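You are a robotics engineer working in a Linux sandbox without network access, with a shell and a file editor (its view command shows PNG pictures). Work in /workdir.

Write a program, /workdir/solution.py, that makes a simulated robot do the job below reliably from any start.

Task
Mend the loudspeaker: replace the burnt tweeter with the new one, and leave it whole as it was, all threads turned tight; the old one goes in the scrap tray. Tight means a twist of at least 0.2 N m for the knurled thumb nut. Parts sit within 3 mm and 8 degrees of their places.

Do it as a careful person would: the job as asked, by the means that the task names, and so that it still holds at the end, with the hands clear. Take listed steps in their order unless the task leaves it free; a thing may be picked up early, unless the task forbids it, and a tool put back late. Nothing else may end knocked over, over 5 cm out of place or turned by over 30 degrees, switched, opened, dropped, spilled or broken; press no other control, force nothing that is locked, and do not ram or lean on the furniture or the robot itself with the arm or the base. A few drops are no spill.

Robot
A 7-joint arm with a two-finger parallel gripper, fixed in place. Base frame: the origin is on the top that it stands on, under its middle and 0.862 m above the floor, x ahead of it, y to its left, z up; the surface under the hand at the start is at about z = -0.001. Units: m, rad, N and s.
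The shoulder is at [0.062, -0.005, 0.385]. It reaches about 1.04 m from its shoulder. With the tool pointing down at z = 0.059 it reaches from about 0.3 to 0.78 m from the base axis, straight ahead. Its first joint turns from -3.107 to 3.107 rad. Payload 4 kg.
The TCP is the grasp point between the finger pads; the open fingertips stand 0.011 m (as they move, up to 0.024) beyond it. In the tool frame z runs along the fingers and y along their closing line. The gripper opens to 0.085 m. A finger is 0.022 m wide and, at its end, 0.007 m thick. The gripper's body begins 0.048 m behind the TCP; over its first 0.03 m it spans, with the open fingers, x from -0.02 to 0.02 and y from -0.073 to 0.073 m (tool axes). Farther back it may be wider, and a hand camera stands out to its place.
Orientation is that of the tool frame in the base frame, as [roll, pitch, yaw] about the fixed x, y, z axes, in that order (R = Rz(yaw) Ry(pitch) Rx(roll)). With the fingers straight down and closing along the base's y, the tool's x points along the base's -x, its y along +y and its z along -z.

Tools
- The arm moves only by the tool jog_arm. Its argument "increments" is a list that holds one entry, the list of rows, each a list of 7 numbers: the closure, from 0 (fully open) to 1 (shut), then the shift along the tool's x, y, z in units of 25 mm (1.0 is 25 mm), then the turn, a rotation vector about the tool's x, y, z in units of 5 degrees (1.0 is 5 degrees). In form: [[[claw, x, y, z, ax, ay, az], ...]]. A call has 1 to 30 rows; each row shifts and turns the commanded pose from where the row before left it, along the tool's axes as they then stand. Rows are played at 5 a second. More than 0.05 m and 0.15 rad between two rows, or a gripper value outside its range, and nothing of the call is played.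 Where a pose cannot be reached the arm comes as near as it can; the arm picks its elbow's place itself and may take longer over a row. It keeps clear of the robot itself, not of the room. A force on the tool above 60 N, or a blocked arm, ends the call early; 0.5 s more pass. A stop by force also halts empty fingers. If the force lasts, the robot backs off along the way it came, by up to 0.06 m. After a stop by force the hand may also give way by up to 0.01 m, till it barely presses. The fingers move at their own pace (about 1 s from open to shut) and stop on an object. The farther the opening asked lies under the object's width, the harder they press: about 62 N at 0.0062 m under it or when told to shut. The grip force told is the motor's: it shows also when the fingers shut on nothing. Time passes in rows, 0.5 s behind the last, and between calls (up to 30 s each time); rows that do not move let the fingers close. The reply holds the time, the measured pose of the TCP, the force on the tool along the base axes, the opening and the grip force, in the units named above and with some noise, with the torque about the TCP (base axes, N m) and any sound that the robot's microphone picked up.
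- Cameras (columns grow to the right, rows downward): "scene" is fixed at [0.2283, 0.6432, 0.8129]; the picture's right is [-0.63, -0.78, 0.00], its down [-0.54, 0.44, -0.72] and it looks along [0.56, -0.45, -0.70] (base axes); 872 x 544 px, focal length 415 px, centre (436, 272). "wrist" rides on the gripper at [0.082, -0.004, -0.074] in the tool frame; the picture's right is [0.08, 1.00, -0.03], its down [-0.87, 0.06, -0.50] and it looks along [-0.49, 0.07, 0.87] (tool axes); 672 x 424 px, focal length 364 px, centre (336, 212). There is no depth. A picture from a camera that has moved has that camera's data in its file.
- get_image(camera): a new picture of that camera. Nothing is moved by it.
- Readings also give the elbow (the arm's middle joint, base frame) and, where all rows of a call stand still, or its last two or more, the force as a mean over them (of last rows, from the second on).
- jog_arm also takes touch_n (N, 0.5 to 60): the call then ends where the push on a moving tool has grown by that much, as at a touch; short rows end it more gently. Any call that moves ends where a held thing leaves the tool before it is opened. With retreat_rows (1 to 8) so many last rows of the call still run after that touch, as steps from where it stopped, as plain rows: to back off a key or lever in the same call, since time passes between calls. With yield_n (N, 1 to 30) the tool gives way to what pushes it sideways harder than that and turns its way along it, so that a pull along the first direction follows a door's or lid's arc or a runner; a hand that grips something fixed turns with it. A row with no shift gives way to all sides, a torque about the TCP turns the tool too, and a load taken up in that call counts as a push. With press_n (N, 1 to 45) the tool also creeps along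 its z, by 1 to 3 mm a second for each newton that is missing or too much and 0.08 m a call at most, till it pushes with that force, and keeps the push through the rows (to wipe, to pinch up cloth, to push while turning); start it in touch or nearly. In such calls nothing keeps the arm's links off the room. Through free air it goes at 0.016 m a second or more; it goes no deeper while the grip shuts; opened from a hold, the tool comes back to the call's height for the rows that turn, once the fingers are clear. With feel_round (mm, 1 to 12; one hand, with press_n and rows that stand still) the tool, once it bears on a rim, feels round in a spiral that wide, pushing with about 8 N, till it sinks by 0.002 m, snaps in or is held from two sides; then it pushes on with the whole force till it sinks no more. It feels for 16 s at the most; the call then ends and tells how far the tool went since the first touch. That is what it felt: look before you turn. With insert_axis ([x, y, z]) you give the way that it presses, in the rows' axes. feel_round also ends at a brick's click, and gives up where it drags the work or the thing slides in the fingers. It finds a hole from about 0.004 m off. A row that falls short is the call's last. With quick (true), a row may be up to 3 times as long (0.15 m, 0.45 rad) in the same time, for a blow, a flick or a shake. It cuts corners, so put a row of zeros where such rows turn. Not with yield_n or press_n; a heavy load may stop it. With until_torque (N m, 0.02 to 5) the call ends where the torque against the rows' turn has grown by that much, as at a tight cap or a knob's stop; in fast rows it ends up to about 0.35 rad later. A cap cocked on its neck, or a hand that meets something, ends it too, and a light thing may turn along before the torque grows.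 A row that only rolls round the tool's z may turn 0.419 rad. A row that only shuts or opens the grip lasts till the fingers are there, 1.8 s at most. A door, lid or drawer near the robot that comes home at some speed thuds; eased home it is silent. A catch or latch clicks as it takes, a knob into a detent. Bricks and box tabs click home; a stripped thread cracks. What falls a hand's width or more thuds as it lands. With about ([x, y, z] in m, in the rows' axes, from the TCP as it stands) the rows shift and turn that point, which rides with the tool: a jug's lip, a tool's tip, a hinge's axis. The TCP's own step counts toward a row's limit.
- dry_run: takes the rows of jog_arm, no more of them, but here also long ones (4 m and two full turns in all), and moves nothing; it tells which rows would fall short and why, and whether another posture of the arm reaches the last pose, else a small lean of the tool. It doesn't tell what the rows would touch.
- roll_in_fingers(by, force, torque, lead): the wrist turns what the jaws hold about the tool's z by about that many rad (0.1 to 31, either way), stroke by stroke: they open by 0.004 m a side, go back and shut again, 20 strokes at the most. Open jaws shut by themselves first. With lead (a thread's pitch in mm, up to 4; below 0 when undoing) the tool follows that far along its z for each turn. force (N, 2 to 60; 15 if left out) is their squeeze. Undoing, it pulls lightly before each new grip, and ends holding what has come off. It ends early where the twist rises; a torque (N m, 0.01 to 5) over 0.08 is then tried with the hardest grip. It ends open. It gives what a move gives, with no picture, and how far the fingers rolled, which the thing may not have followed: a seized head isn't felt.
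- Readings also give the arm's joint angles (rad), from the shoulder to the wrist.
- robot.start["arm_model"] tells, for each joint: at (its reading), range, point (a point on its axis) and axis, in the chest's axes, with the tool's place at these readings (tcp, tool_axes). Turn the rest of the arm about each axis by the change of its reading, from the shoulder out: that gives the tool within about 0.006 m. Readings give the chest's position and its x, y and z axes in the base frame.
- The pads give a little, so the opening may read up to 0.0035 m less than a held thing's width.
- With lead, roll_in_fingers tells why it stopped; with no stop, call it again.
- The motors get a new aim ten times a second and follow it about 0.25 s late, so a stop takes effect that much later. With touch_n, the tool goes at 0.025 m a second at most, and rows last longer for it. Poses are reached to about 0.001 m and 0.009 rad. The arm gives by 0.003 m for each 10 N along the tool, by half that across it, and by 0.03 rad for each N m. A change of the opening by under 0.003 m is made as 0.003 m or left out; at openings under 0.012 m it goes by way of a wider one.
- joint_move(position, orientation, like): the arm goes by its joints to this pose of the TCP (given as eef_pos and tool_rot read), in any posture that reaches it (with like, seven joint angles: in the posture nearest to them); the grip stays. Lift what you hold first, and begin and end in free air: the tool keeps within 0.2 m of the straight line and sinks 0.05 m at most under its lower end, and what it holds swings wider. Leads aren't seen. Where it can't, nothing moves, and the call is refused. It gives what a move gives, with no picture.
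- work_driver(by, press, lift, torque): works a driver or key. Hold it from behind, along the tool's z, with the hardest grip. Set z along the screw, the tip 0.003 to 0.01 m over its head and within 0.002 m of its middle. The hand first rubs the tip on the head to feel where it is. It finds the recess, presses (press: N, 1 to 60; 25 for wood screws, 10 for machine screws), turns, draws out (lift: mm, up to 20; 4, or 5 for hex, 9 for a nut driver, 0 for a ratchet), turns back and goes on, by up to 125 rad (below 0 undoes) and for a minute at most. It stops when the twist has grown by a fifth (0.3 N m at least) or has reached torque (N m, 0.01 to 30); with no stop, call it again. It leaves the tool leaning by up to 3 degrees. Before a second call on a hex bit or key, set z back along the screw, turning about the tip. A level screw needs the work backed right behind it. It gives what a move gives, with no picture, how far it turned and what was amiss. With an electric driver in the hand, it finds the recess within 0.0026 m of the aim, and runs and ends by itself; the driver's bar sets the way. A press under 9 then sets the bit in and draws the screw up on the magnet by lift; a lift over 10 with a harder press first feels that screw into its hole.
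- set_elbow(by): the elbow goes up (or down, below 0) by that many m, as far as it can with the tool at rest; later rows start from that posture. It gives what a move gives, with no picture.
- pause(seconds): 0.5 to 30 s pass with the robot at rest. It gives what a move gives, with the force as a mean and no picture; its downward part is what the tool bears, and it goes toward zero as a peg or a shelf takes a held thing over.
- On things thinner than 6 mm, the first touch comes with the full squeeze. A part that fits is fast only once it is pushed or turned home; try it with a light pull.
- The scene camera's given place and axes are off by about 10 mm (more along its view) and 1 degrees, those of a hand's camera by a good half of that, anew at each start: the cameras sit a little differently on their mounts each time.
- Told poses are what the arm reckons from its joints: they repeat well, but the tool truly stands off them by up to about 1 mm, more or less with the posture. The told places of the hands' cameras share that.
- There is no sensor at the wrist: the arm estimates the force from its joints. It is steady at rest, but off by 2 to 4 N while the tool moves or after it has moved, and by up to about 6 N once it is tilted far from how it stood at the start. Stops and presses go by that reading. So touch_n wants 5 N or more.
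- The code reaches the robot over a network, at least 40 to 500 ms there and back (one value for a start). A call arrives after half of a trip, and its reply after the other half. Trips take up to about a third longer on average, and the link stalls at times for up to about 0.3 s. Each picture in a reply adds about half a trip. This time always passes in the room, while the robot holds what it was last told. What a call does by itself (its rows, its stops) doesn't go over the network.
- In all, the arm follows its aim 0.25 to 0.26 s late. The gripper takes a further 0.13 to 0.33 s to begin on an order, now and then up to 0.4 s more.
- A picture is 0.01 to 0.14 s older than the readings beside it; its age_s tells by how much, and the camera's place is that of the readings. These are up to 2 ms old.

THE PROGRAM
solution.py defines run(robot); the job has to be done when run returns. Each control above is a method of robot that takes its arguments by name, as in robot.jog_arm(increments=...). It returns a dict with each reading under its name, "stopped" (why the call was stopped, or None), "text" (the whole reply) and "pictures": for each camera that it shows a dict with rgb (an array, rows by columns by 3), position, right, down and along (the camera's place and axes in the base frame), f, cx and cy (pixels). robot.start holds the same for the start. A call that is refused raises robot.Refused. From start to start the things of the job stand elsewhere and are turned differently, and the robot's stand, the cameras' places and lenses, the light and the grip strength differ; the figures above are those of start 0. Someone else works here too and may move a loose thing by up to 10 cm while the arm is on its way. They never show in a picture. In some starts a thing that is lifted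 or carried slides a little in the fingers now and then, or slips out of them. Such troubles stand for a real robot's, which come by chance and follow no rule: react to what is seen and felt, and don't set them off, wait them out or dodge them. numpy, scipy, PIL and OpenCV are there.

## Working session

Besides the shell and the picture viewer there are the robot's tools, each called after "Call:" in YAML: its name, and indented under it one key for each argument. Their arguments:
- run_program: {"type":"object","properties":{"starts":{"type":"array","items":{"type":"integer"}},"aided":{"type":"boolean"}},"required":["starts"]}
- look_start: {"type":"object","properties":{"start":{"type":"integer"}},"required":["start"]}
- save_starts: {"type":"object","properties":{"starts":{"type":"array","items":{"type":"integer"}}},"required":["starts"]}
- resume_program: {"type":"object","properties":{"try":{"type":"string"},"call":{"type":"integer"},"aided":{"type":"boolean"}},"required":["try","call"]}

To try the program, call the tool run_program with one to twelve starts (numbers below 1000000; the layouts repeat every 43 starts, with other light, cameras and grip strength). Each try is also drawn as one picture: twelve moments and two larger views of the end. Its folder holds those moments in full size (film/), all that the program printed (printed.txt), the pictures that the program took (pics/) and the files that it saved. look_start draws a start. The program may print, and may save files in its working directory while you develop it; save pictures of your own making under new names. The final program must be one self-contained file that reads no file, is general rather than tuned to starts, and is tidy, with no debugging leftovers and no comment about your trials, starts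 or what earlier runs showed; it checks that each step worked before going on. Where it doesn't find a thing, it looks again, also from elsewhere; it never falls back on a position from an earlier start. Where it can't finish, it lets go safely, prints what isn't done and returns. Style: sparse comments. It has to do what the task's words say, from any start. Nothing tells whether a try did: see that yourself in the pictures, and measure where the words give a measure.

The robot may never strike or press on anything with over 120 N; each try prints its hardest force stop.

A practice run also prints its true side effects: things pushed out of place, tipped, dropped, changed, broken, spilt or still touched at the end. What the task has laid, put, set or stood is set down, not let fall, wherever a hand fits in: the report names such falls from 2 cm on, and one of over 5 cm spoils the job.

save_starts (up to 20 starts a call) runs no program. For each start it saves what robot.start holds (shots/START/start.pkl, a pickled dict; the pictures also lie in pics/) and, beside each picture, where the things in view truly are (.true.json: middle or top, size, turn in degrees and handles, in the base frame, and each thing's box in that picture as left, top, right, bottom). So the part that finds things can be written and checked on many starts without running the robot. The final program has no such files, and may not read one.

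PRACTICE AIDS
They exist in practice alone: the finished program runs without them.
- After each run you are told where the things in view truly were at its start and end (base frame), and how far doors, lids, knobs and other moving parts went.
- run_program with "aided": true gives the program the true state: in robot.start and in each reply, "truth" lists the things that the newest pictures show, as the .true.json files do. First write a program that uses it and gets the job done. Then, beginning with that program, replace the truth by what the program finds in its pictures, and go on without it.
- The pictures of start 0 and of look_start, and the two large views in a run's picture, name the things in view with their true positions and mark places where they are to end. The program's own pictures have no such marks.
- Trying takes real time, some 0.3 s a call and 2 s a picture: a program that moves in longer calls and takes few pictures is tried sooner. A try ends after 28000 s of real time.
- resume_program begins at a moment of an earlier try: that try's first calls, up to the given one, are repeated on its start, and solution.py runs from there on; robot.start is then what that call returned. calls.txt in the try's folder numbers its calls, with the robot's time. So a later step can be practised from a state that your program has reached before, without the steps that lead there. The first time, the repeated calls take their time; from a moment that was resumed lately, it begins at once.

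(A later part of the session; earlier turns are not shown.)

```bash
cd /workdir && cat src/f_bench.py
```

```text
class Bench:
    """Keeps track of where the things are, with the wrist camera."""

    def __init__(self, robot):
        self.robot = robot
        self.hand = Hand(robot)
        self.lens = self.hand.tool.inv() * View(robot.start["pictures"]["wrist"]).told
        self.mount = Pose()
        self.scale = np.full(3, 0.001)
        self.clear = 0.39
        self.board = 0.0
        self.held = None
        self.cabinet = Part("cabinet", BAFFLE, (120, 75), 0, -110, 0, middle=68)
        self.studs = [Part("stud", None, (3, 3), 3, 0, 24) for _ in range(2)]
        self.nuts = [thumb_nut(), thumb_nut()]
        self.bracket = clamp_bracket()
        self.old, self.new = tweeter("burnt tweeter"), tweeter("new tweeter")
        self.tray = Part("scrap tray", None, (55, 55), 0, 0, 25)
        self.things = [self.cabinet, *self.studs, *self.nuts, self.bracket, self.old, self.new, self.tray]

    def on_cabinet(self, x, y, z):
        return self.cabinet.pose * Pose(self.scale * [x, y, z])

    def others(self, *parts):
        return [thing for thing in self.things if thing.pose and thing not in (*parts, self.held)]

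    def travel(self, target):
        """Goes to the target, passing over everything on the board."""
        hand = self.hand
        way = [target, target]
        if norm((target.p - hand.aim.p)[:2]) > 0.015 or norm(rotvec(target.R.T @ hand.aim.R)) > 0.1:
            ends = np.array([hand.aim.p, target.p])
            over = self.cabinet.pose and self.cabinet.beside(ends, self.scale).max() < 0
            height = self.clear - (0.02 if over else 0)
            way = [pose.at_height(height) for pose in (hand.aim, target) if pose.p[2] < height] + way
        if not hand.go(*way):
            raise Trouble(f"a move was cut short ({hand.stopped or 'out of reach'})")

    def snap(self):
        view = View(self.robot.get_image(camera="wrist")["pictures"]["wrist"], self.mount)
        for piece in fingers(self.hand.width):
            view.hide(self.hand.tool(piece))
        return view

    def look(self, target, distance, twist=0.0, lean=None):
        """A picture of the target from about that distance and that posture of the hand."""
        hand = self.hand
        lean = 0.3 * max(np.cos(twist), 0) if lean is None else lean
        options = []
        for tilt in np.arange(-0.6, 0.71, 0.05):
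            facing = hand.facing(target, twist, tilt)
            for extra in (0, 0.03, 0.06, 0.1, 0.15):
                sight = (self.lens * self.mount)(unit(np.array([0, -0.19, 1])) * (distance + extra))
                pose = Pose(target - facing @ sight, facing)
                strain = max(0.015 - hand.slack(pose), 0) + max(min(self.clear, 0.2) - 0.02 - pose.p[2], 0)
                options.append((abs(tilt - lean) + 6 * extra + 500 * strain, pose))
        if not self.held:
            hand.claw = 0.0
        self.travel(min(options, key=lambda option: option[0])[1])
        return self.snap()

    def cabinet_guesses(self):
        sizes = np.linspace(0.88e-3, 1.14e-3, 4)
        for _ in range(2):
            scene = View(self.robot.get_image(camera="scene")["pictures"]["scene"])
            for score, pose, _ in spot_cabinets(scene, np.array([0.2, 0, 0.115]), 0.8, sizes, 24)[:2]:
                if score > 0.55 and 0.25 < norm(pose.p) < 0.9:
                    yield pose([0.068, 0, 0])
        for bearing in (0, 0.5, 1, 1.5, -0.5, -1, -1.5):
            yield rot_z(bearing) @ [0.6, 0, 0.115]

    def find_cabinet(self):
        hand = self.hand
        side = 1.5 if hand.joints[6] > 0 else -1.5
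        hand.go(hand.aim.at_height(max(hand.aim.p[2], self.clear)))
        for guess in self.cabinet_guesses():
            self.clear = 0.39
            first = self.look(guess, 0.34, side)
            score, pose, size = spot_cabinets(first, guess, 0.25, np.linspace(0.8e-3, 1.22e-3, 8), 4)[0]
            log('cabinet', score, pose.p, size)
            if score < 0.65:
                continue
            self.clear = 0.2
            middle = pose([0.035, 0, 0.01])
            turn = rot_z(hand.bearing(middle))
            stations = [
                (0.07, 0, 0.2, side, 0),
                (-0.07, 0, 0.2, side, 0),
                (0, 0.08, 0.21, 0, 0.45),
                (0, -0.08, 0.21, 0, 0.3),
                (0, 0, 0.21, 0, -0.25),
                (0, 0, 0.19, -side, 0),
            ]
            views = [self.look(middle + turn @ [x, y, 0], *rest) for x, y, *rest in stations] + [first]
            pose, scale, mount, agreement = calibrate(views, pose, size)
            log('calib', pose.p, np.degrees(pose.yaw), scale * 1000, mount.p, rotvec(mount.R), agreement)
            if agreement > 0.75:
                break
        else:
            raise Trouble("the loudspeaker was not found")
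        self.cabinet.pose, self.scale, self.mount = pose, scale, mount
        self.clear = pose.p[2] + 0.085
        self.board = pose.p[2] - 110 * scale[2]
        self.old.pose, self.bracket.pose = pose, self.on_cabinet(0, 0, 4)
        for stud, nut, y in zip(self.studs, self.nuts, (STUD, -STUD)):
            stud.pose, nut.pose = self.on_cabinet(0, y, 0), self.on_cabinet(0, y, 12)

    def track(self, views, part, guess, radius=0.008, depth=0.0003):
        """The part's pose near the guess, or None if the pictures don't show it there."""
        edges = placed(Pose(R=guess.R), self.scale, part.outline)
        score, place = peaks(views[0], edges, guess.p, radius, 0.001, 1)[0]
        rough = Pose(place, guess.R)
        spread = [0.003, 0.003, depth, 1e-6 if part.round else 0.03]
        reaches = (6, 4, 3, 2) if len(views) == 1 else (16, 10, 6, 4, 3, 2)
        x, agreement = fit(views, lambda x: placed(shifted(rough, x), self.scale, part.outline), spread, reaches)
        log('track', part.name, 'moved', (shifted(rough, x).p - guess.p) * 1000, np.degrees(x[3]).round(2), 'q %.2f %.2f' % (score, agreement), err(self, part, shifted(rough, x)))
        return shifted(rough, x) if agreement > 0.65 and score > 0.45 else None

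    def move_cabinet(self, pose):
        change = pose * self.cabinet.pose.inv()
        riders = [thing for thing in self.others() if thing.pose.p[2] > pose.p[2] - 0.02]
        for thing in riders:
            thing.pose = change * thing.pose

    def follow_cabinet(self, view):
        """Updates the cabinet's pose; True if it had to be looked for anew."""
        pose = self.track([view], self.cabinet, self.cabinet.pose)
        if pose:
            self.move_cabinet(pose)
            return False
        for twist in (0, 1.2, -1.2):
            middle = self.on_cabinet(68, 0, 0).p
            _, rough, _ = spot_cabinets(self.look(middle, 0.3, twist), middle, 0.22, self.scale[:1], 4)[0]
            pose = self.track([self.look(rough.p, 0.2, twist)], self.cabinet, rough)
            if pose:
                self.move_cabinet(pose)
                return True
        raise Trouble("the loudspeaker was lost from sight")

    def colour(self, view, pose, radii, height):
        """The median colour on rings round a pose, given in mm."""
        points = np.concatenate([circle([0, 0, height], radius)[:, :3] for radius in radii])
        return np.median(view.sample(view.rgb, view.project(pose(points * self.scale))[None])[0], 0) + 1

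    def looks_right(self, view, part, pose):
        if part is not self.new:
            return True
        dome, flange = self.colour(view, pose, (3, 6, 8), 18), self.colour(view, pose, (21, 23), 4)
        log('dome', dome, flange)
        return dome.sum() > 1.4 * flange.sum()

    def search(self, part, lookouts):
        """Looks for a part lying loose on the board or the baffle."""
        levels = np.array([self.board, self.cabinet.pose.p[2]]) - part.bottom * self.scale[2]
        yaws = [0] if part.round else np.arange(0, np.pi, 0.07)
        for twist in (0, 1.4, -1.4):
            for lookout in lookouts:
                view = self.look(lookout, 0.3, twist)
                found = []
                for level, on_top in zip(levels, (False, True)):
                    for yaw in yaws:
                        edges = placed(Pose(R=rot_z(yaw)), self.scale, part.outline[::2])
                        for score, place in peaks(view, edges, np.r_[lookout[:2], level], 0.17, 0.0025, 4):
                            taken = any(norm(place - thing.pose.p) < 0.015 for thing in self.others(part))
                            if not taken and (self.cabinet.beside(place, self.scale) < 0) == on_top:
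                                found.append((score, Pose(place, rot_z(yaw))))
                found.sort(key=lambda option: -option[0])
                log('search', part.name, [(round(float(a), 2), b.p) for a, b in found[:3]])
                for score, rough in found[:3]:
                    if score > 0.5 and self.looks_right(view, part, rough):
                        views = [self.look(rough.p, 0.2, turn) for turn in (1.0, -1.0)]
                        pose = self.track(views, part, rough, 0.012, 0.01)
                        if pose:
                            part.pose = pose
                            return
        raise Trouble(f"the {part.name} was not found")

    def ends(self):
        """Places on the board: past the tweeter, past the woofer, and on either side."""
        return [self.on_cabinet(x, y, -110).p for x, y in ((-150, 0), (290, 0), (68, -150), (68, 150))]

    def find_new(self):
        first, second, *sides = self.ends()
        self.search(self.new, [first, *sides, second])
        self.scale[2] = (self.cabinet.pose.p[2] - self.new.pose.p[2]) / (110 + self.new.bottom)
        self.board = self.on_cabinet(0, 0, -110).p[2]
        self.board_colour = self.colour(self.snap(), self.new.pose, (36, 42, 48), self.new.bottom)
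        log('board', self.board, self.scale * 1000, self.board_colour)

    def spot_tray(self, view, centre):
        """Takes the tray to be the reddest square patch of its size; True if there is one."""
        places = lattice(np.r_[centre[:2], self.board + 0.018], 0.25, 0.002)
        pixels = view.project(places)
        seen = view.sees(pixels)
        colour = (view.sample(cv2.GaussianBlur(view.rgb, (0, 0), 1.2), pixels) + 3) / self.board_colour
        redness = np.log(colour[..., 0] / colour[..., 1]) * seen
        options = []
        for level in np.arange(0.4, 1.5, 0.1):
            contours, _ = cv2.findContours((redness > level).astype(np.uint8), cv2.RETR_EXTERNAL, cv2.CHAIN_APPROX_SIMPLE)
            for contour in contours:
                middle, sides, angle = cv2.minAreaRect(contour)
                if 0.065 < 0.002 * min(sides) and 0.002 * max(sides) < 0.16 and max(sides) < 1.4 * min(sides):
                    options.append((cv2.contourArea(contour) / np.prod(sides), middle, sides, angle))
        if not options or max(options)[0] < 0.85:
            log('no tray', options[:3])
            return False
        fill, middle, sides, angle = max(options)
        self.tray.pose = Pose([*places[0, 0, :2] + 0.002 * np.array(middle), self.board], rot_z(np.radians(angle)))
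        self.tray.half = 0.001 * np.array(sides) / self.scale[0]
        log('tray', fill, len(options), self.tray.pose.p, self.tray.half, err(self, self.tray, self.tray.pose))
        return True

    def find_tray(self):
        first, second, *sides = self.ends()
        lookouts = [second, *sides, first]
        if self.tray.pose:
            lookouts.insert(0, self.tray.pose.p)
        for twist in (0, 1.4, -1.4):
            for lookout in lookouts:
                # With a part in the hand, only the top of the picture is free.
                aside = self.hand.facing(lookout, twist)[:, 0] * (-0.06 if self.held else 0)
                if self.spot_tray(self.look(lookout + aside, 0.32, twist), lookout):
                    return
        raise Trouble("the scrap tray was not found")

    def bare_board(self):
        """A grid of places on the board round the cabinet, and which of them show bare board."""
        places = lattice(self.on_cabinet(68, 0, -110).p, 0.36, 0.003)
        bare = np.zeros(places.shape[:2], bool)
        for lookout in self.ends()[:2]:
            view = self.look(lookout, 0.32)
            view.hide(self.cabinet.hull(self.scale))
            pixels = view.project(places)
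            ratio = np.log((view.sample(cv2.GaussianBlur(view.rgb, (0, 0), 1.5), pixels) + 1) / self.board_colour)
            plain = np.linalg.norm(view.sample(view.slope, pixels), axis=-1) < 0.9
            bare |= view.sees(pixels) & plain & (np.ptp(ratio, axis=-1) < 0.3) & (np.abs(ratio.mean(-1)) < 0.7)
        for thing in self.others():
            bare &= thing.beside(places, self.scale) > 0.008
        return places, bare
```

```bash
cd /workdir && cat src/g_job.py dbg.py
```

```text
PITCH = 0.0008
SWEEP = 2.5
NUT_SEATED, NUT_LOOSE = 12, 16.5


class Repair(Bench):
    def __init__(self, robot):
        super().__init__(robot)
        self.grip = None
        self.turned = [0.0, 0.0]

    def grasp(self, part, lean):
        """The tool's pose on a part whose x axis lies along the pads."""
        dip = 0.011 * abs(np.sin(lean))
        height = max(part.tips * self.scale[2], part.ledge * self.scale[2] + dip + 0.0008)
        facing = rot([0, -lean, 0]) @ rot_z(np.pi) @ DOWN
        return Pose(UP * height - facing[:, 2] * fingertip(part.width * self.scale[0]), facing)

    def opening(self, part):
        return min(part.width * self.scale[0] + 0.014, 0.085)

    def awkwardness(self, tool, points, obstacles):
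        hand = self.hand
        cost = 0.02 * abs(hand.twist(tool)) + 5 * max(abs(hand.twist(tool)) - 2.2, 0)
        cost += 300 * sum(max(0.012 - hand.slack(pose), 0) for pose in (tool, tool.at_height(self.clear)))
        places = tool(points)
        margin = np.where(points[:, 2] > -0.02, 0.005, 0.015)
        return cost + 200 * sum(max(np.max(margin - thing.distance(places, self.scale)), 0) for thing in obstacles)

    def stance(self, part, pose, grip):
        """The handiest way round to hold the part at this pose, and its cost."""
        if part.round:
            headings = self.hand.bearing(pose.p) + np.arange(-2.2, 2.21, 0.1)
        else:
            headings = pose.yaw + np.array([-0.5, 0.5]) * np.pi
        obstacles = self.others(part)
        if self.tray.beside(pose.p, self.scale) < 0:
            obstacles.remove(self.tray)
        points = hand_points(self.opening(part))
        frames = [Pose(pose.p, rot_z(heading)) for heading in headings]
        options = [(self.awkwardness(frame * grip, points, obstacles), frame) for frame in frames]
        return min(options, key=lambda option: option[0])

    def plan_grip(self, part, target):
        options = []
        for lean in sorted(np.arange(-0.5, 0.61, 0.1), key=abs):
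            grip = self.grasp(part, lean)
            cost = sum(self.stance(part, pose, grip)[0] for pose in (part.pose, target))
            options.append((cost + abs(lean) * (1 if part in (self.old, self.new) else 10), grip))
        log('grips', part.name, [round(float(o[0]), 2) for o in options])
        return min(options, key=lambda option: option[0])[1]

    def holding(self, part):
        return abs(self.hand.width - part.width * self.scale[0]) < 0.004

    def creep(self, target, within, force=6):
        """Goes down toward the target by touch; True if it came within that height of it."""
        for _ in range(3):
            height = self.hand.tool.p[2]
            self.hand.go(target, step=0.002, touch_n=force)
            if self.hand.tool.p[2] - target.p[2] < within:
                return True
            if height - self.hand.tool.p[2] < 0.001:
                break
        return False

    def close_on(self, part, tool):
        hand = self.hand
        hand.jaws(self.opening(part))
        hand.go(tool.moved(0.02 * UP))
        if not self.creep(tool, 0.002, 8):
            raise Trouble(f"the fingers met something at the {part.name}")
        hand.jaws(0)
        if not self.holding(part):
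            raise Trouble(f"the fingers missed the {part.name}")

    def pick(self, part, target):
        """Lifts the part with a grip that also suits the target."""
        for _ in range(4):
            grip = self.plan_grip(part, target)
            frame = self.stance(part, part.pose, grip)[1]
            self.hand.claw = 0.3 if part.round and self.cabinet.beside(frame.p, self.scale) > 0 else 0.0
            self.travel((frame * grip).moved(0.045 * UP))
            pose = self.track([self.snap()], part, part.pose)
            if pose:
                break
            self.find_again(part)
        else:
            raise Trouble(f"the {part.name} does not stay in place")
        frame = pose * part.pose.inv() * frame
        part.pose = pose
        self.close_on(part, frame * grip)
        self.lift(part, frame)

    def lift(self, part, frame):
        hand = self.hand
        offset = hand.tool.inv()(frame.p)
        self.grip = Pose(hand.tool(offset * [1, 0, 1]), frame.R).inv() * hand.tool
        self.held = part
        if not hand.go(hand.aim.moved(0.026 * UP), step=0.004, touch_n=12) or not self.holding(part):
            raise Trouble(f"the {part.name} did not come up")
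        self.in_hand(self.snap())

    def in_hand(self, view):
        part = self.held
        frame = self.grip.inv() * Pose(R=rot_z(0 if part.round else np.pi / 2))
        f = lambda x: self.hand.tool * six(x) * frame
        x, q = fit([view], lambda x: placed(f(x), self.scale, part.outline), [.002, .001, .002, .005, .05, .01], (12, 8, 5, 3, 2))
        log('inhand', part.name, (f(x).p - f(0 * x).p) @ self.hand.tool.R * 1000, np.degrees(x[3:]), '%.2f' % q, err(self, part, f(0 * x)))
        view.hide(part.hull(self.scale * 1.08, f(x)))

    def find_again(self, part):
        self.follow_cabinet(self.look(self.cabinet.pose.p, 0.2))
        self.search(part, [part.pose.p, *self.ends()])

    def put(self, target, depth=0.0):
        """Sets the held part down at target(), which lies by depth under a rim that it has to pass."""
        hand, part = self.hand, self.held
        heading = target().inv() * self.stance(part, target(), self.grip)[1]
        for _ in range(3):
            self.travel((target() * heading * self.grip).moved(0.03 * UP))
            if not self.holding(part):
                raise Trouble(f"the {part.name} slipped out")
            view = self.snap()
            self.in_hand(view)
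            if self.cabinet.beside(target().p, self.scale) > 0 or not self.follow_cabinet(view):
                break
        tool = target() * heading * self.grip
        hand.go(tool.moved((depth + 0.006) * UP))
        if not self.creep(tool.moved(-0.005 * UP), 0.0075, 5) and depth or depth and part in self.nuts:
            hand.play([hand.aim] * 3, press_n=8, feel_round=3)
            hand.aim = hand.tool
        log('put', part.name, (hand.tool.p - tool.p) * 1000)
        if hand.tool.p[2] - tool.p[2] > 0.003 or not self.holding(part):
            raise Trouble(f"the {part.name} did not go down into place")
        part.pose = Pose([*(hand.tool * self.grip.inv()).p[:2], target().p[2]], target().R)

    def let_go(self):
        hand, part = self.hand, self.held
        hand.jaws(self.opening(part))
        self.held = None
        hand.go(hand.aim.moved(0.02 * UP), hand.aim.moved(0.045 * UP), step=0.01)
        pose = self.track([self.snap()], part, part.pose)
        if not pose or norm(pose.p - part.pose.p) > 0.004:
            raise Trouble(f"the {part.name} is not where it was set down")

    def back_off(self):
        hand, part = self.hand, self.held
        if part:
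            self.held = None
            if self.holding(part):
                hand.go(hand.aim.moved(-0.15 * UP), step=0.004, touch_n=6)
            hand.jaws(self.opening(part))
        else:
            hand.jaws(min(hand.width + 0.014, 0.085))
        hand.go(hand.aim.at_height(max(hand.aim.p[2], self.clear)), step=0.015)

    def persist(self, action, *arguments):
        for _ in range(6):
            try:
                return action(*arguments)
            except Trouble as trouble:
                log('TROUBLE', trouble)
                last = trouble
                self.back_off()
        raise last

    def carry(self, part, target, depth=0.0):
        self.pick(part, target())
        self.put(target, depth)
        self.let_go()

    def at_stud(self, index, height, twist):
        """The tool's pose on a nut whose bottom is that many mm over the baffle."""
        nut = self.nuts[index]
        place = self.studs[index].pose.p + UP * height * self.scale[2] + self.grasp(nut, 0).p
        return Pose(place, self.hand.facing(place, twist))

    def take_on_stud(self, index, height, near):
        """Grips a nut on its stud, the fingers clear of the tweeter and the wrist near that twist."""
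        place = self.studs[index].pose.p
        twist = near + wrap(self.cabinet.pose.yaw + np.pi / 2 - self.hand.bearing(place) - near, np.pi)
        self.hand.claw = 0.3
        for _ in range(2):
            self.travel(self.at_stud(index, height, twist).moved(0.04 * UP))
            if not self.follow_cabinet(self.snap()):
                break
        self.close_on(self.nuts[index], self.at_stud(index, height, twist))

    def regrip(self, index, height, twist):
        hand, nut = self.hand, self.nuts[index]
        hand.jaws(nut.width * self.scale[0] + 0.007)
        hand.go(self.at_stud(index, height, hand.twist()))
        hand.roll(hand.twist() - twist)
        hand.jaws(0)
        if not self.holding(nut):
            raise Trouble("the thumb nut is not between the fingers")

    def unscrew(self, index):
        hand, nut = self.hand, self.nuts[index]
        self.take_on_stud(index, NUT_SEATED + 1, -0.8)
        for stroke in range(16):
            hand.roll(hand.twist() - SWEEP)
            if stroke >= 7:
                start, force = hand.aim, hand.rest()[2]
                height = hand.tool.p[2]
                hand.go(start.moved(0.003 * UP), step=0.0015)
                pull = force - hand.rest()[2]
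                log('pull', pull, hand.tool.p[2] - height)
                free = pull < 4.5 and hand.tool.p[2] - height > 0.0018
                hand.go(start)
                if free:
                    nut.pose = self.studs[index].pose.moved(UP * NUT_LOOSE * self.scale[2])
                    return
            self.regrip(index, min(NUT_SEATED + 1.6 + 0.6 * stroke, NUT_LOOSE), -SWEEP)
        raise Trouble("a thumb nut does not come off")

    def take_nuts_off(self):
        for index, nut in enumerate(self.nuts):
            self.persist(self.unscrew, index)
            self.hand.jaws(nut.width * self.scale[0] + 0.007)
            self.hand.go(self.hand.aim.moved(0.03 * UP), step=0.015)
            self.persist(self.carry, nut, lambda: self.on_cabinet(52, 55 - 110 * index, 0))

    def bracket_spot(self):
        places, bare = self.bare_board()
        grip = self.grasp(self.bracket, 0)
        points, obstacles = hand_points(self.opening(self.bracket)), self.others(self.bracket)
        options = []
        for yaw in self.cabinet.pose.yaw + np.arange(0, np.pi, np.pi / 12):
            reach = np.abs(lattice(0, 0.09, 0.003) @ rot_z(yaw))[..., :2] - self.bracket.half * self.scale[0]
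            footprint = (reach.max(-1) < 0.006).astype(np.float32)
            cover = cv2.filter2D(bare.astype(np.float32), -1, footprint / footprint.sum(), borderType=cv2.BORDER_CONSTANT)
            for row, column in 3 * np.argwhere(cover[::3, ::3] > 0.8):
                cost = 20 * (1 - cover[row, column]) + norm(places[row, column] - self.cabinet.pose.p)
                options.append((cost, Pose(places[row, column], rot_z(yaw))))
        best = (8, None)
        for cost, pose in sorted(options, key=lambda option: option[0]):
            if cost > best[0]:
                break
            for turn in (-np.pi / 2, np.pi / 2):
                total = cost + self.awkwardness(pose * Pose(R=rot_z(turn)) * grip, points, obstacles)
                if total < best[0]:
                    best = (total, pose)
        show_bare(self, places, bare, best)
        if not best[1]:
            raise Trouble("there is no room to lay the bracket down")
        return best[1]

    def take_bracket_off(self):
        spot = self.bracket_spot()
        self.carry(self.bracket, lambda: spot)

    def in_tray(self):
        return self.tray.pose.moved(UP * (0.004 - self.old.bottom * self.scale[2]))

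    def scrap_old(self):
        self.pick(self.old, self.in_tray())
        self.find_tray()
        self.put(self.in_tray)
        self.let_go()

    def fit_new(self):
        self.carry(self.new, lambda: self.on_cabinet(0, 0, 0), 14 * self.scale[2])

    def fit_bracket(self):
        self.carry(self.bracket, lambda: self.on_cabinet(0, 0, 4), 20 * self.scale[2])

    def nut_height(self, index):
        return max(NUT_LOOSE - self.turned[index] / (2 * np.pi) * PITCH / self.scale[2], NUT_SEATED + 0.5)

    def run_down(self, index, until):
        """Turns the held nut on till it has made that angle; True if it came to bear before."""
        hand = self.hand
        while self.turned[index] < until:
            if hand.twist() < -1:
                self.regrip(index, self.nut_height(index), SWEEP)
            twist = hand.twist()
            free = hand.roll(twist + SWEEP, 0.41 if self.turned[index] < 24 else 0.22, until_torque=0.5)
            self.turned[index] += twist - hand.twist()
            if not free:
                return True
        return False

    def leave_nut(self):
        self.hand.jaws(self.nuts[0].width * self.scale[0] + 0.007)
        self.hand.go(self.hand.aim.moved(0.03 * UP), step=0.015)

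    def start_nut(self, index):
        def target():
            return self.studs[index].pose.moved(UP * NUT_LOOSE * self.scale[2])

        self.pick(self.nuts[index], target())
        self.put(target, 7 * self.scale[2])
        self.held = None
        self.turned[index] = 0.0
        self.run_down(index, 27)
        self.leave_nut()

    def tighten(self, index, more):
        """Turns a nut on by up to that angle; gives the twist that it then stands."""
        hand = self.hand
        self.take_on_stud(index, self.nut_height(index), 0.8)
        until, twist = self.turned[index] + more, 0.0
        while twist < 0.3 and self.run_down(index, until):
            self.regrip(index, self.nut_height(index), max(hand.twist(), 0))
            idle, readings = [hand.torque[2]], []
            while len(readings) < 4 or len(readings) < 20 and np.median(readings[-4:]) - idle[0] < 0.55:
                hand.roll(0.07)
                readings.append(hand.torque[2])
            self.turned[index] += 0.07 * len(readings)
            hand.jaws(self.nuts[0].width * self.scale[0] + 0.007)
            for _ in range(3):
                hand.roll(0.07)
                idle.append(hand.torque[2])
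            twist = np.median(readings[-4:]) - np.median(idle)
            log('twist', index, self.turned[index], np.array(readings), np.array(idle), twist)
            if twist < 0.3:
                hand.jaws(0)
        self.leave_nut()
        return twist

    def fit_nuts(self):
        for index in range(2):
            self.persist(self.start_nut, index)
        tight = 0
        for visit in range(14):
            twist = self.persist(self.tighten, visit % 2, 4 + visit)
            tight = tight + 1 if twist >= 0.3 else 0
            if tight == 3:
                return
        raise Trouble("the thumb nuts do not come tight")

    def survey(self):
        self.persist(self.find_cabinet)
        self.persist(self.find_new)
        self.persist(self.find_tray)

    def inspect(self):
        view = self.look(self.cabinet.pose.p, 0.2)
        for part in (self.bracket, *self.nuts):
            if not self.track([view], part, part.pose):
                raise Trouble(f"the {part.name} is not in its place")


def run(robot):
    robot = Spy(robot)
    job = Repair(robot)
    robot.job = job
    steps = [
        ("finding the parts", job.survey),
        ("taking the thumb nuts off", job.take_nuts_off),
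        ("taking the bracket off", lambda: job.persist(job.take_bracket_off)),
        ("putting the burnt tweeter in the tray", lambda: job.persist(job.scrap_old)),
        ("fitting the new tweeter", lambda: job.persist(job.fit_new)),
        ("fitting the bracket", lambda: job.persist(job.fit_bracket)),
        ("fitting and tightening the thumb nuts", job.fit_nuts),
        ("the last check", job.inspect),
    ]
    steps = STEPS(job, steps)
    for number, (_, step) in enumerate(steps):
        try:
            log('STEP', _)
            step()
        except (Trouble, robot.Refused) as trouble:
            job.back_off()
            print(f"Stopped: {trouble}. Not done: {', '.join(name for name, _ in steps[number:])}.")
            return

import builtins, pickle
np.set_printoptions(precision=4,suppress=True,linewidth=200)
def log(*a):
    a=[np.array2string(x,precision=1 if np.abs(x).max()>1.3 else 4 if np.abs(x).max()<.1 else 3,separator=',').replace(' ','') if isinstance(x,np.ndarray) else round(float(x),4) if isinstance(x,(float,np.floating)) else x for x in a]
    with open('log.txt','a') as f: builtins.print(*a,file=f)
def thing(d,k): return [t for t in d.get('truth',[]) if k in t['name']]
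def err(job,part,pose):
    T=thing(job.robot.img,{'cabinet':'bookshelf'}.get(part.name,part.name))
    if not T: return ''
    c=pose((part.middle+[0,0,{'cabinet':-43.5,'scrap tray':4}.get(part.name,(part.top+part.bottom)/2)])*job.scale)
    t=min(T,key=lambda t:norm(c-t.get('centre',t.get('top'))))
    e=(c-t.get('centre',t.get('top')))*1000
    return 'ERR %.1f %.1f %.1f'%tuple(e)+(' yaw %.1f'%np.degrees(wrap(pose.yaw-np.radians(t['yaw']),np.pi/2)) if not part.round else '')+(' tilt %s'%t['tilt'] if t.get('tilt') else '')
def show_bare(job,places,bare,best):
    im=np.dstack([bare*200]*3).astype(np.uint8)
    for th,po in [(t,t.pose) for t in job.others()]+([(job.bracket,best[1])] if best[1] else []):
        cv2.polylines(im,[cv2.convexHull(((th.hull(job.scale,po)-places[0,0])[:,:2]/.003).astype(np.int32))],True,(0,0,255))
    cv2.imwrite('bare.png',im[::-1]);log('spot',best[0],best[1] and best[1].p)
def STEPS(job,steps): return steps
class Spy:
    def __init__(s,r):
        s.r=r; s.start=r.start; s.Refused=r.Refused; s.n=0; s.last=r.start; s.img={}; s.job=None; pickle.dump(r.start,open('start.pkl','wb'))
    def __getattr__(s,name):
        def call(**k):
            d=getattr(s.r,name)(**k); s.n+=1
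            if name=='get_image':
                s.img=d;j=s.job;P=lambda p:p and (p.p,p.R)
                st=j and dict(mount=P(j.mount),scale=j.scale,board=j.board,clear=j.clear,poses=[P(t.pose) for t in j.things],held=j.held and j.things.index(j.held),grip=P(j.grip),colour=getattr(j,'board_colour',None),tray=j.tray.half)
                pickle.dump({**d,'job':st,'state':{k:v for k,v in s.last.items() if k not in('pictures','truth')}},open('p%03d.pkl'%s.n,'wb'))
                log(s.n,'PIC',' | '.join(f"{t['name'][:5]} {t.get('centre',t.get('top'))} {t['yaw']:.0f} {t.get('tilt','')}" for t in d.get('truth',[]) if any(k in t['name'] for k in ('nut','tweeter','bookshelf','scrap'))))
            elif 'eef_pos' in d:
                s.last=d
                ex={a:b for a,b in d.items() if not a.startswith('stopped') and a not in('text','truth','pictures','chest axes','chest position','elbow','clock','eef_pos','tool_rot','ft_force','wrist_torque','gripper_width','gripper_force','joint angles','stopped','mean force',"joints allow a turn about the tool's z of")}
                log(s.n,d['clock'],name[:4],len(k['increments'][0]) if 'increments' in k else '',' '.join(f'{a[:5]}={b}' for a,b in k.items() if a!='increments'),d['eef_pos'],'F',d.get('mean force',d['ft_force']),'Tz',d['wrist_torque'][2],'w',d['gripper_width'],d['gripper_force'],'j3/7',d['joint angles'][2],d['joint angles'][6],(d['stopped'] or '')[:70],ex or '')
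            return d
        return call
```

```bash
cd /workdir && grep -v -E '^[0-9]+ ' runs/016_start0/log.txt | cut -c1-200
```

```text
STEP finding the parts
cabinet 0.8032 [0.528,-0.005,0.115] 0.001
calib [0.529,-0.003,0.119] 8.3944 [1.004,1.004,1.024] [0.0024,0.0026,0.0029] [-0.0051,-0.0036,-0.0035] 0.9612
search new tweeter [(0.86, array([0.3572, 0.0453, 0.0207])), (0.47, array([0.3822, 0.0328, 0.0207])), (0.45, array([ 0.2422, -0.1897,  0.0207]))]
dome [143.7,107.7,68.3] [31.,22.1,12.2]
track new tweeter moved [-0.5,1.5,1.7] -0.0 q 0.95 0.86 ERR 0.7 0.8 0.5
board 0.0084 [1.004,1.004,1.006] [89.8,69.4,43.5]
tray 0.9566 11 [0.85,0.,0.008] [58.3,54.8] ERR 1.0 -0.8 0.4 yaw -0.5
STEP taking the thumb nuts off
track cabinet moved [0.043,0.233,-0.252] 0.05 q 0.62 0.97 ERR 0.2 0.5 -0.0 yaw 0.4
pull -0.58 0.0029
grips thumb nut [0.06, 1.28, 1.28, 2.31, 2.31, 3.31, 3.31, 4.31, 4.32, 5.33, 5.33, 6.34]
track thumb nut moved [0.134,-0.088,0.058] 0.0 q 0.94 1.00 ERR 0.6 0.1 1.4
inhand thumb nut [0.349,-0.216,0.076] [0.006,-0.274,-0.] 1.00 ERR 0.3 -0.2 1.2
inhand thumb nut [0.071,0.201,0.069] [-0.003,-0.596,0.] 1.00 ERR 0.8 1.0 0.8
track cabinet moved [-0.495,0.009,0.131] -0.14 q 0.69 0.99 ERR -0.2 0.4 0.1 yaw 0.3
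put thumb nut [-0.088,-0.093,1.121]
track thumb nut moved [-0.172,0.535,0.071] 0.0 q 0.83 0.90 ERR 0.7 0.1 -0.0
track cabinet moved [0.43,-0.43,0.248] 0.04 q 0.55 0.87 ERR 0.2 0.0 0.4 yaw 0.4
pull 0.78 0.0031
grips thumb nut [0.06, 1.28, 1.28, 2.3, 2.3, 3.31, 3.31, 4.32, 4.31, 5.33, 5.32, 6.35]
track thumb nut moved [0.15,-0.421,0.023] 0.0 q 0.95 1.00 ERR 1.0 0.0 1.8
inhand thumb nut [0.361,-0.185,0.525] [0.008,0.21,0.001] 1.00 ERR 0.6 0.6 1.9
inhand thumb nut [0.752,-0.318,0.525] [0.0123,-0.0637,0.001] 1.00 ERR 0.9 0.3 1.3
track cabinet moved [0.207,0.118,-0.175] 0.02 q 0.59 0.93 ERR 0.4 0.2 0.2 yaw 0.4
put thumb nut [0.22,0.149,1.192]
track thumb nut moved [-0.29,0.635,0.1] -0.0 q 0.94 0.95 ERR 0.4 1.0 0.1
STEP taking the bracket off
spot 0.2304 [0.407,0.124,0.008]
grips bracket [0.03, 1.03, 1.03, 2.29, 3.02, 3.72, 5.85, 11.84, 8.03, 12.84, 9.03, 13.84]
track bracket moved [0.094,-0.967,-0.334] -0.1 q 0.82 0.84 ERR 1.0 -0.8 0.7 yaw 0.3
inhand bracket [-0.692,-0.154,1.116] [-0.036,-0.134,-0.311] 0.99 ERR 0.3 -0.2 1.5 yaw -0.7
inhand bracket [-1.05,-0.524,1.107] [0.015,-0.221,-0.344] 0.92 ERR 1.9 0.5 0.4 yaw -0.6
put bracket [-0.36,-0.488,0.879]
track bracket moved [-0.769,0.046,-0.204] 0.35 q 0.98 1.00 ERR 0.3 0.7 0.1 yaw -0.3
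STEP putting the burnt tweeter in the tray
grips burnt tweeter [51.05, 31.33, 39.78, 11.68, 29.03, 0.3, 19.0, 0.4, 9.82, 0.5, 1.66, 0.62]
track burnt tweeter moved [-0.636,0.005,-0.098] 0.0 q 0.93 0.84 ERR 0.2 0.2 0.9
inhand burnt tweeter [0.6,-0.4,-1.3] [0.,-5.1,0.] 0.83 ERR 0.6 0.0 1.7
tray 0.8936 8 [0.848,0.,0.008] [56.6,54.5] ERR -1.2 -0.9 0.4 yaw -0.6
inhand burnt tweeter [-1.2,-0.3,1.6] [-0.,-5.7,-0.] 0.84 ERR -0.2 0.2 1.8
put burnt tweeter [1.2,1.,1.5]
track burnt tweeter moved [0.099,0.4,0.011] 0.0 q 0.55 0.86 ERR 0.0 0.4 0.5
STEP fitting the new tweeter
grips new tweeter [0.01, 0.11, 0.11, 0.22, 0.21, 0.32, 0.31, 0.42, 0.41, 0.52, 0.52, 0.62]
track new tweeter moved [7.5,-2.4,0.] -0.0 q 0.07 0.10 ERR -12.8 52.4 0.5
track cabinet moved [-0.302,0.094,-0.106] -0.02 q 0.60 1.00 ERR 0.1 0.2 0.1 yaw 0.4
search new tweeter [(0.93, array([ 0.3767, -0.0082,  0.0225])), (0.49, array([0.4067, 0.1143, 0.0225])), (0.37, array([0.4042, 0.1293, 0.0225]))]
dome [111.7,80.5,49.7] [25.6,17.,8.4]
track new tweeter moved [1.118,0.309,-0.384] -0.0 q 0.94 0.81 ERR 0.8 0.2 0.1
grips new tweeter [0.02, 0.12, 0.12, 0.22, 0.22, 0.32, 0.32, 0.42, 0.43, 0.52, 0.53, 0.62]
track new tweeter moved [0.062,0.762,0.044] -0.0 q 0.76 0.80 ERR 0.9 0.9 0.1
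inhand new tweeter [0.192,-0.281,-0.512] [0.018,-0.52,-0.002] 0.74 ERR 0.5 0.4 0.3
inhand new tweeter [0.063,-0.328,-0.628] [0.022,-0.854,-0.002] 0.71 ERR 0.2 -0.2 0.0
track cabinet moved [-0.297,-0.046,-0.316] 0.04 q 0.41 0.95 ERR -0.2 0.2 -0.2 yaw 0.4
track cabinet moved [0.218,0.92,0.082] 0.09 q 0.48 0.44 ERR 94.6 17.6 0.2 yaw 4.6
track cabinet moved [0.237,-0.054,0.031] 0.38 q 0.83 0.88 ERR -0.1 0.1 0.1 yaw 0.4
inhand new tweeter [-0.695,-0.359,0.053] [0.,-3.6,-0.] 0.71 ERR -0.0 0.3 0.8
track cabinet moved [0.038,0.274,-0.24] -0.04 q 0.41 0.95 ERR -0.1 0.3 -0.1 yaw 0.4
track cabinet moved [1.,-1.9,-0.1] 0.32 q 0.47 0.89 ERR 0.4 0.1 0.0 yaw 0.3
inhand new tweeter [-0.095,-0.185,-0.248] [0.014,0.265,-0.002] 0.66 ERR 0.2 -0.1 0.7
track cabinet moved [-0.596,0.241,-0.072] 0.01 q 0.43 0.95 ERR -0.2 0.3 -0.1 yaw 0.4
track cabinet moved [0.2,-2.,-0.] 0.33 q 0.47 0.89 ERR 0.0 -0.1 0.0 yaw 0.4
put new tweeter [-0.684,0.324,-0.835]
track new tweeter moved [0.128,0.379,-0.123] -0.0 q 0.90 0.82 ERR 0.0 0.8 0.6
STEP fitting the bracket
grips bracket [0.03, 1.03, 1.03, 2.03, 3.01, 3.03, 5.85, 11.7, 8.1, 12.91, 9.1, 13.91]
track bracket moved [-0.75,-0.245,-0.308] 0.34 q 0.98 1.00 ERR 0.4 0.4 0.0 yaw -0.3
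inhand bracket [-0.491,-0.241,-0.171] [-0.005,-0.131,-0.04] 0.92 ERR 1.4 0.4 0.0 yaw -0.3
inhand bracket [-0.343,-0.198,-0.174] [-0.021,-0.01,-0.15] 0.97 ERR -0.1 -0.5 -0.4 yaw 0.2
track cabinet moved [0.203,-0.076,0.028] 0.18 q 0.61 1.00 ERR 0.2 0.1 0.0 yaw 0.5
put bracket [0.152,0.049,-1.082]
track bracket moved [0.176,-0.238,-0.211] -0.28 q 0.82 0.85 ERR 1.0 -0.2 0.6 yaw 0.2
STEP fitting and tightening the thumb nuts
grips thumb nut [0.06, 1.28, 1.28, 2.31, 2.31, 3.31, 3.31, 4.31, 4.32, 5.33, 5.33, 6.34]
track thumb nut moved [-0.343,0.872,0.068] -0.0 q 0.78 0.78 ERR -0.3 1.0 -0.1
inhand thumb nut [0.496,-0.191,-0.519] [0.006,-0.487,-0.001] 1.00 ERR 0.4 0.0 0.7
inhand thumb nut [-0.02,-0.067,-0.607] [-0.,-0.927,-0.] 1.00 ERR 0.3 0.6 0.4
track cabinet moved [-0.056,0.178,-0.048] -0.03 q 0.54 1.00 ERR 0.2 0.2 -0.0 yaw 0.5
put thumb nut [-1.2,2.8,-1.3]
grips thumb nut [0.06, 1.28, 1.28, 2.3, 2.3, 3.31, 3.31, 4.32, 4.31, 5.33, 5.32, 6.34]
track thumb nut moved [-2.1,1.7,0.1] -0.0 q 0.83 0.93 ERR 0.4 0.1 -0.1
inhand thumb nut [0.83,-0.09,-0.977] [0.004,-0.416,0.] 1.00 ERR -0.4 -0.1 0.3
inhand thumb nut [1.185,-0.19,-0.904] [0.0053,0.0034,0.0003] 1.00 ERR -0.2 0.8 0.1
track cabinet moved [-1.4,1.6,0.] -0.52 q 0.70 1.00 ERR 0.9 0.2 0.0 yaw -0.0
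put thumb nut [-0.12,0.167,-0.926]
track cabinet moved [-0.462,0.304,0.234] -0.09 q 0.92 0.93 ERR 0.4 0.4 0.3 yaw -0.1
track cabinet moved [0.053,0.225,-0.103] -0.07 q 0.71 0.97 ERR 0.5 0.6 0.2 yaw -0.2
twist 1 41.3572 [0.06,0.3,0.23,0.22,0.25,0.29,0.24,0.33,0.35,0.32,0.3,0.21,0.12,0.21,0.24,0.25,0.14,0.12,0.11,0.18] [-0.17,-0.16,-0.17,-0.2] 0.3
track cabinet moved [-0.103,0.502,-0.127] -0.15 q 0.93 0.95 ERR 0.4 0.9 0.0 yaw -0.3
twist 0 37.2793 [0.15,0.08,0.21,0.23,0.17,0.16,0.21,0.28,0.28,0.23,0.32,0.29,0.43,0.39,0.31,0.34,0.3,0.4,0.31,0.48] [0.,-0.04,-0.03,-0.08] 0.39
track cabinet moved [-0.364,-0.041,-0.075] -0.16 q 0.71 0.96 ERR 0.1 -0.3 -0.0 yaw -0.5
twist 1 46.0517 [0.15,0.18,0.24,0.19] [-0.46,-0.16,-0.11,-0.01] 0.32
STEP the last check
track bracket moved [1.154,0.426,-0.244] -0.12 q 0.73 0.70 ERR 0.7 0.2 1.5 yaw 0.4
track thumb nut moved [2.1,-3.8,-0.] -0.0 q 0.90 0.80 ERR 0.8 -0.8 5.3
track thumb nut moved [0.6,1.7,-0.1] 0.0 q 0.95 0.88 ERR 0.3 1.9 6.2
```

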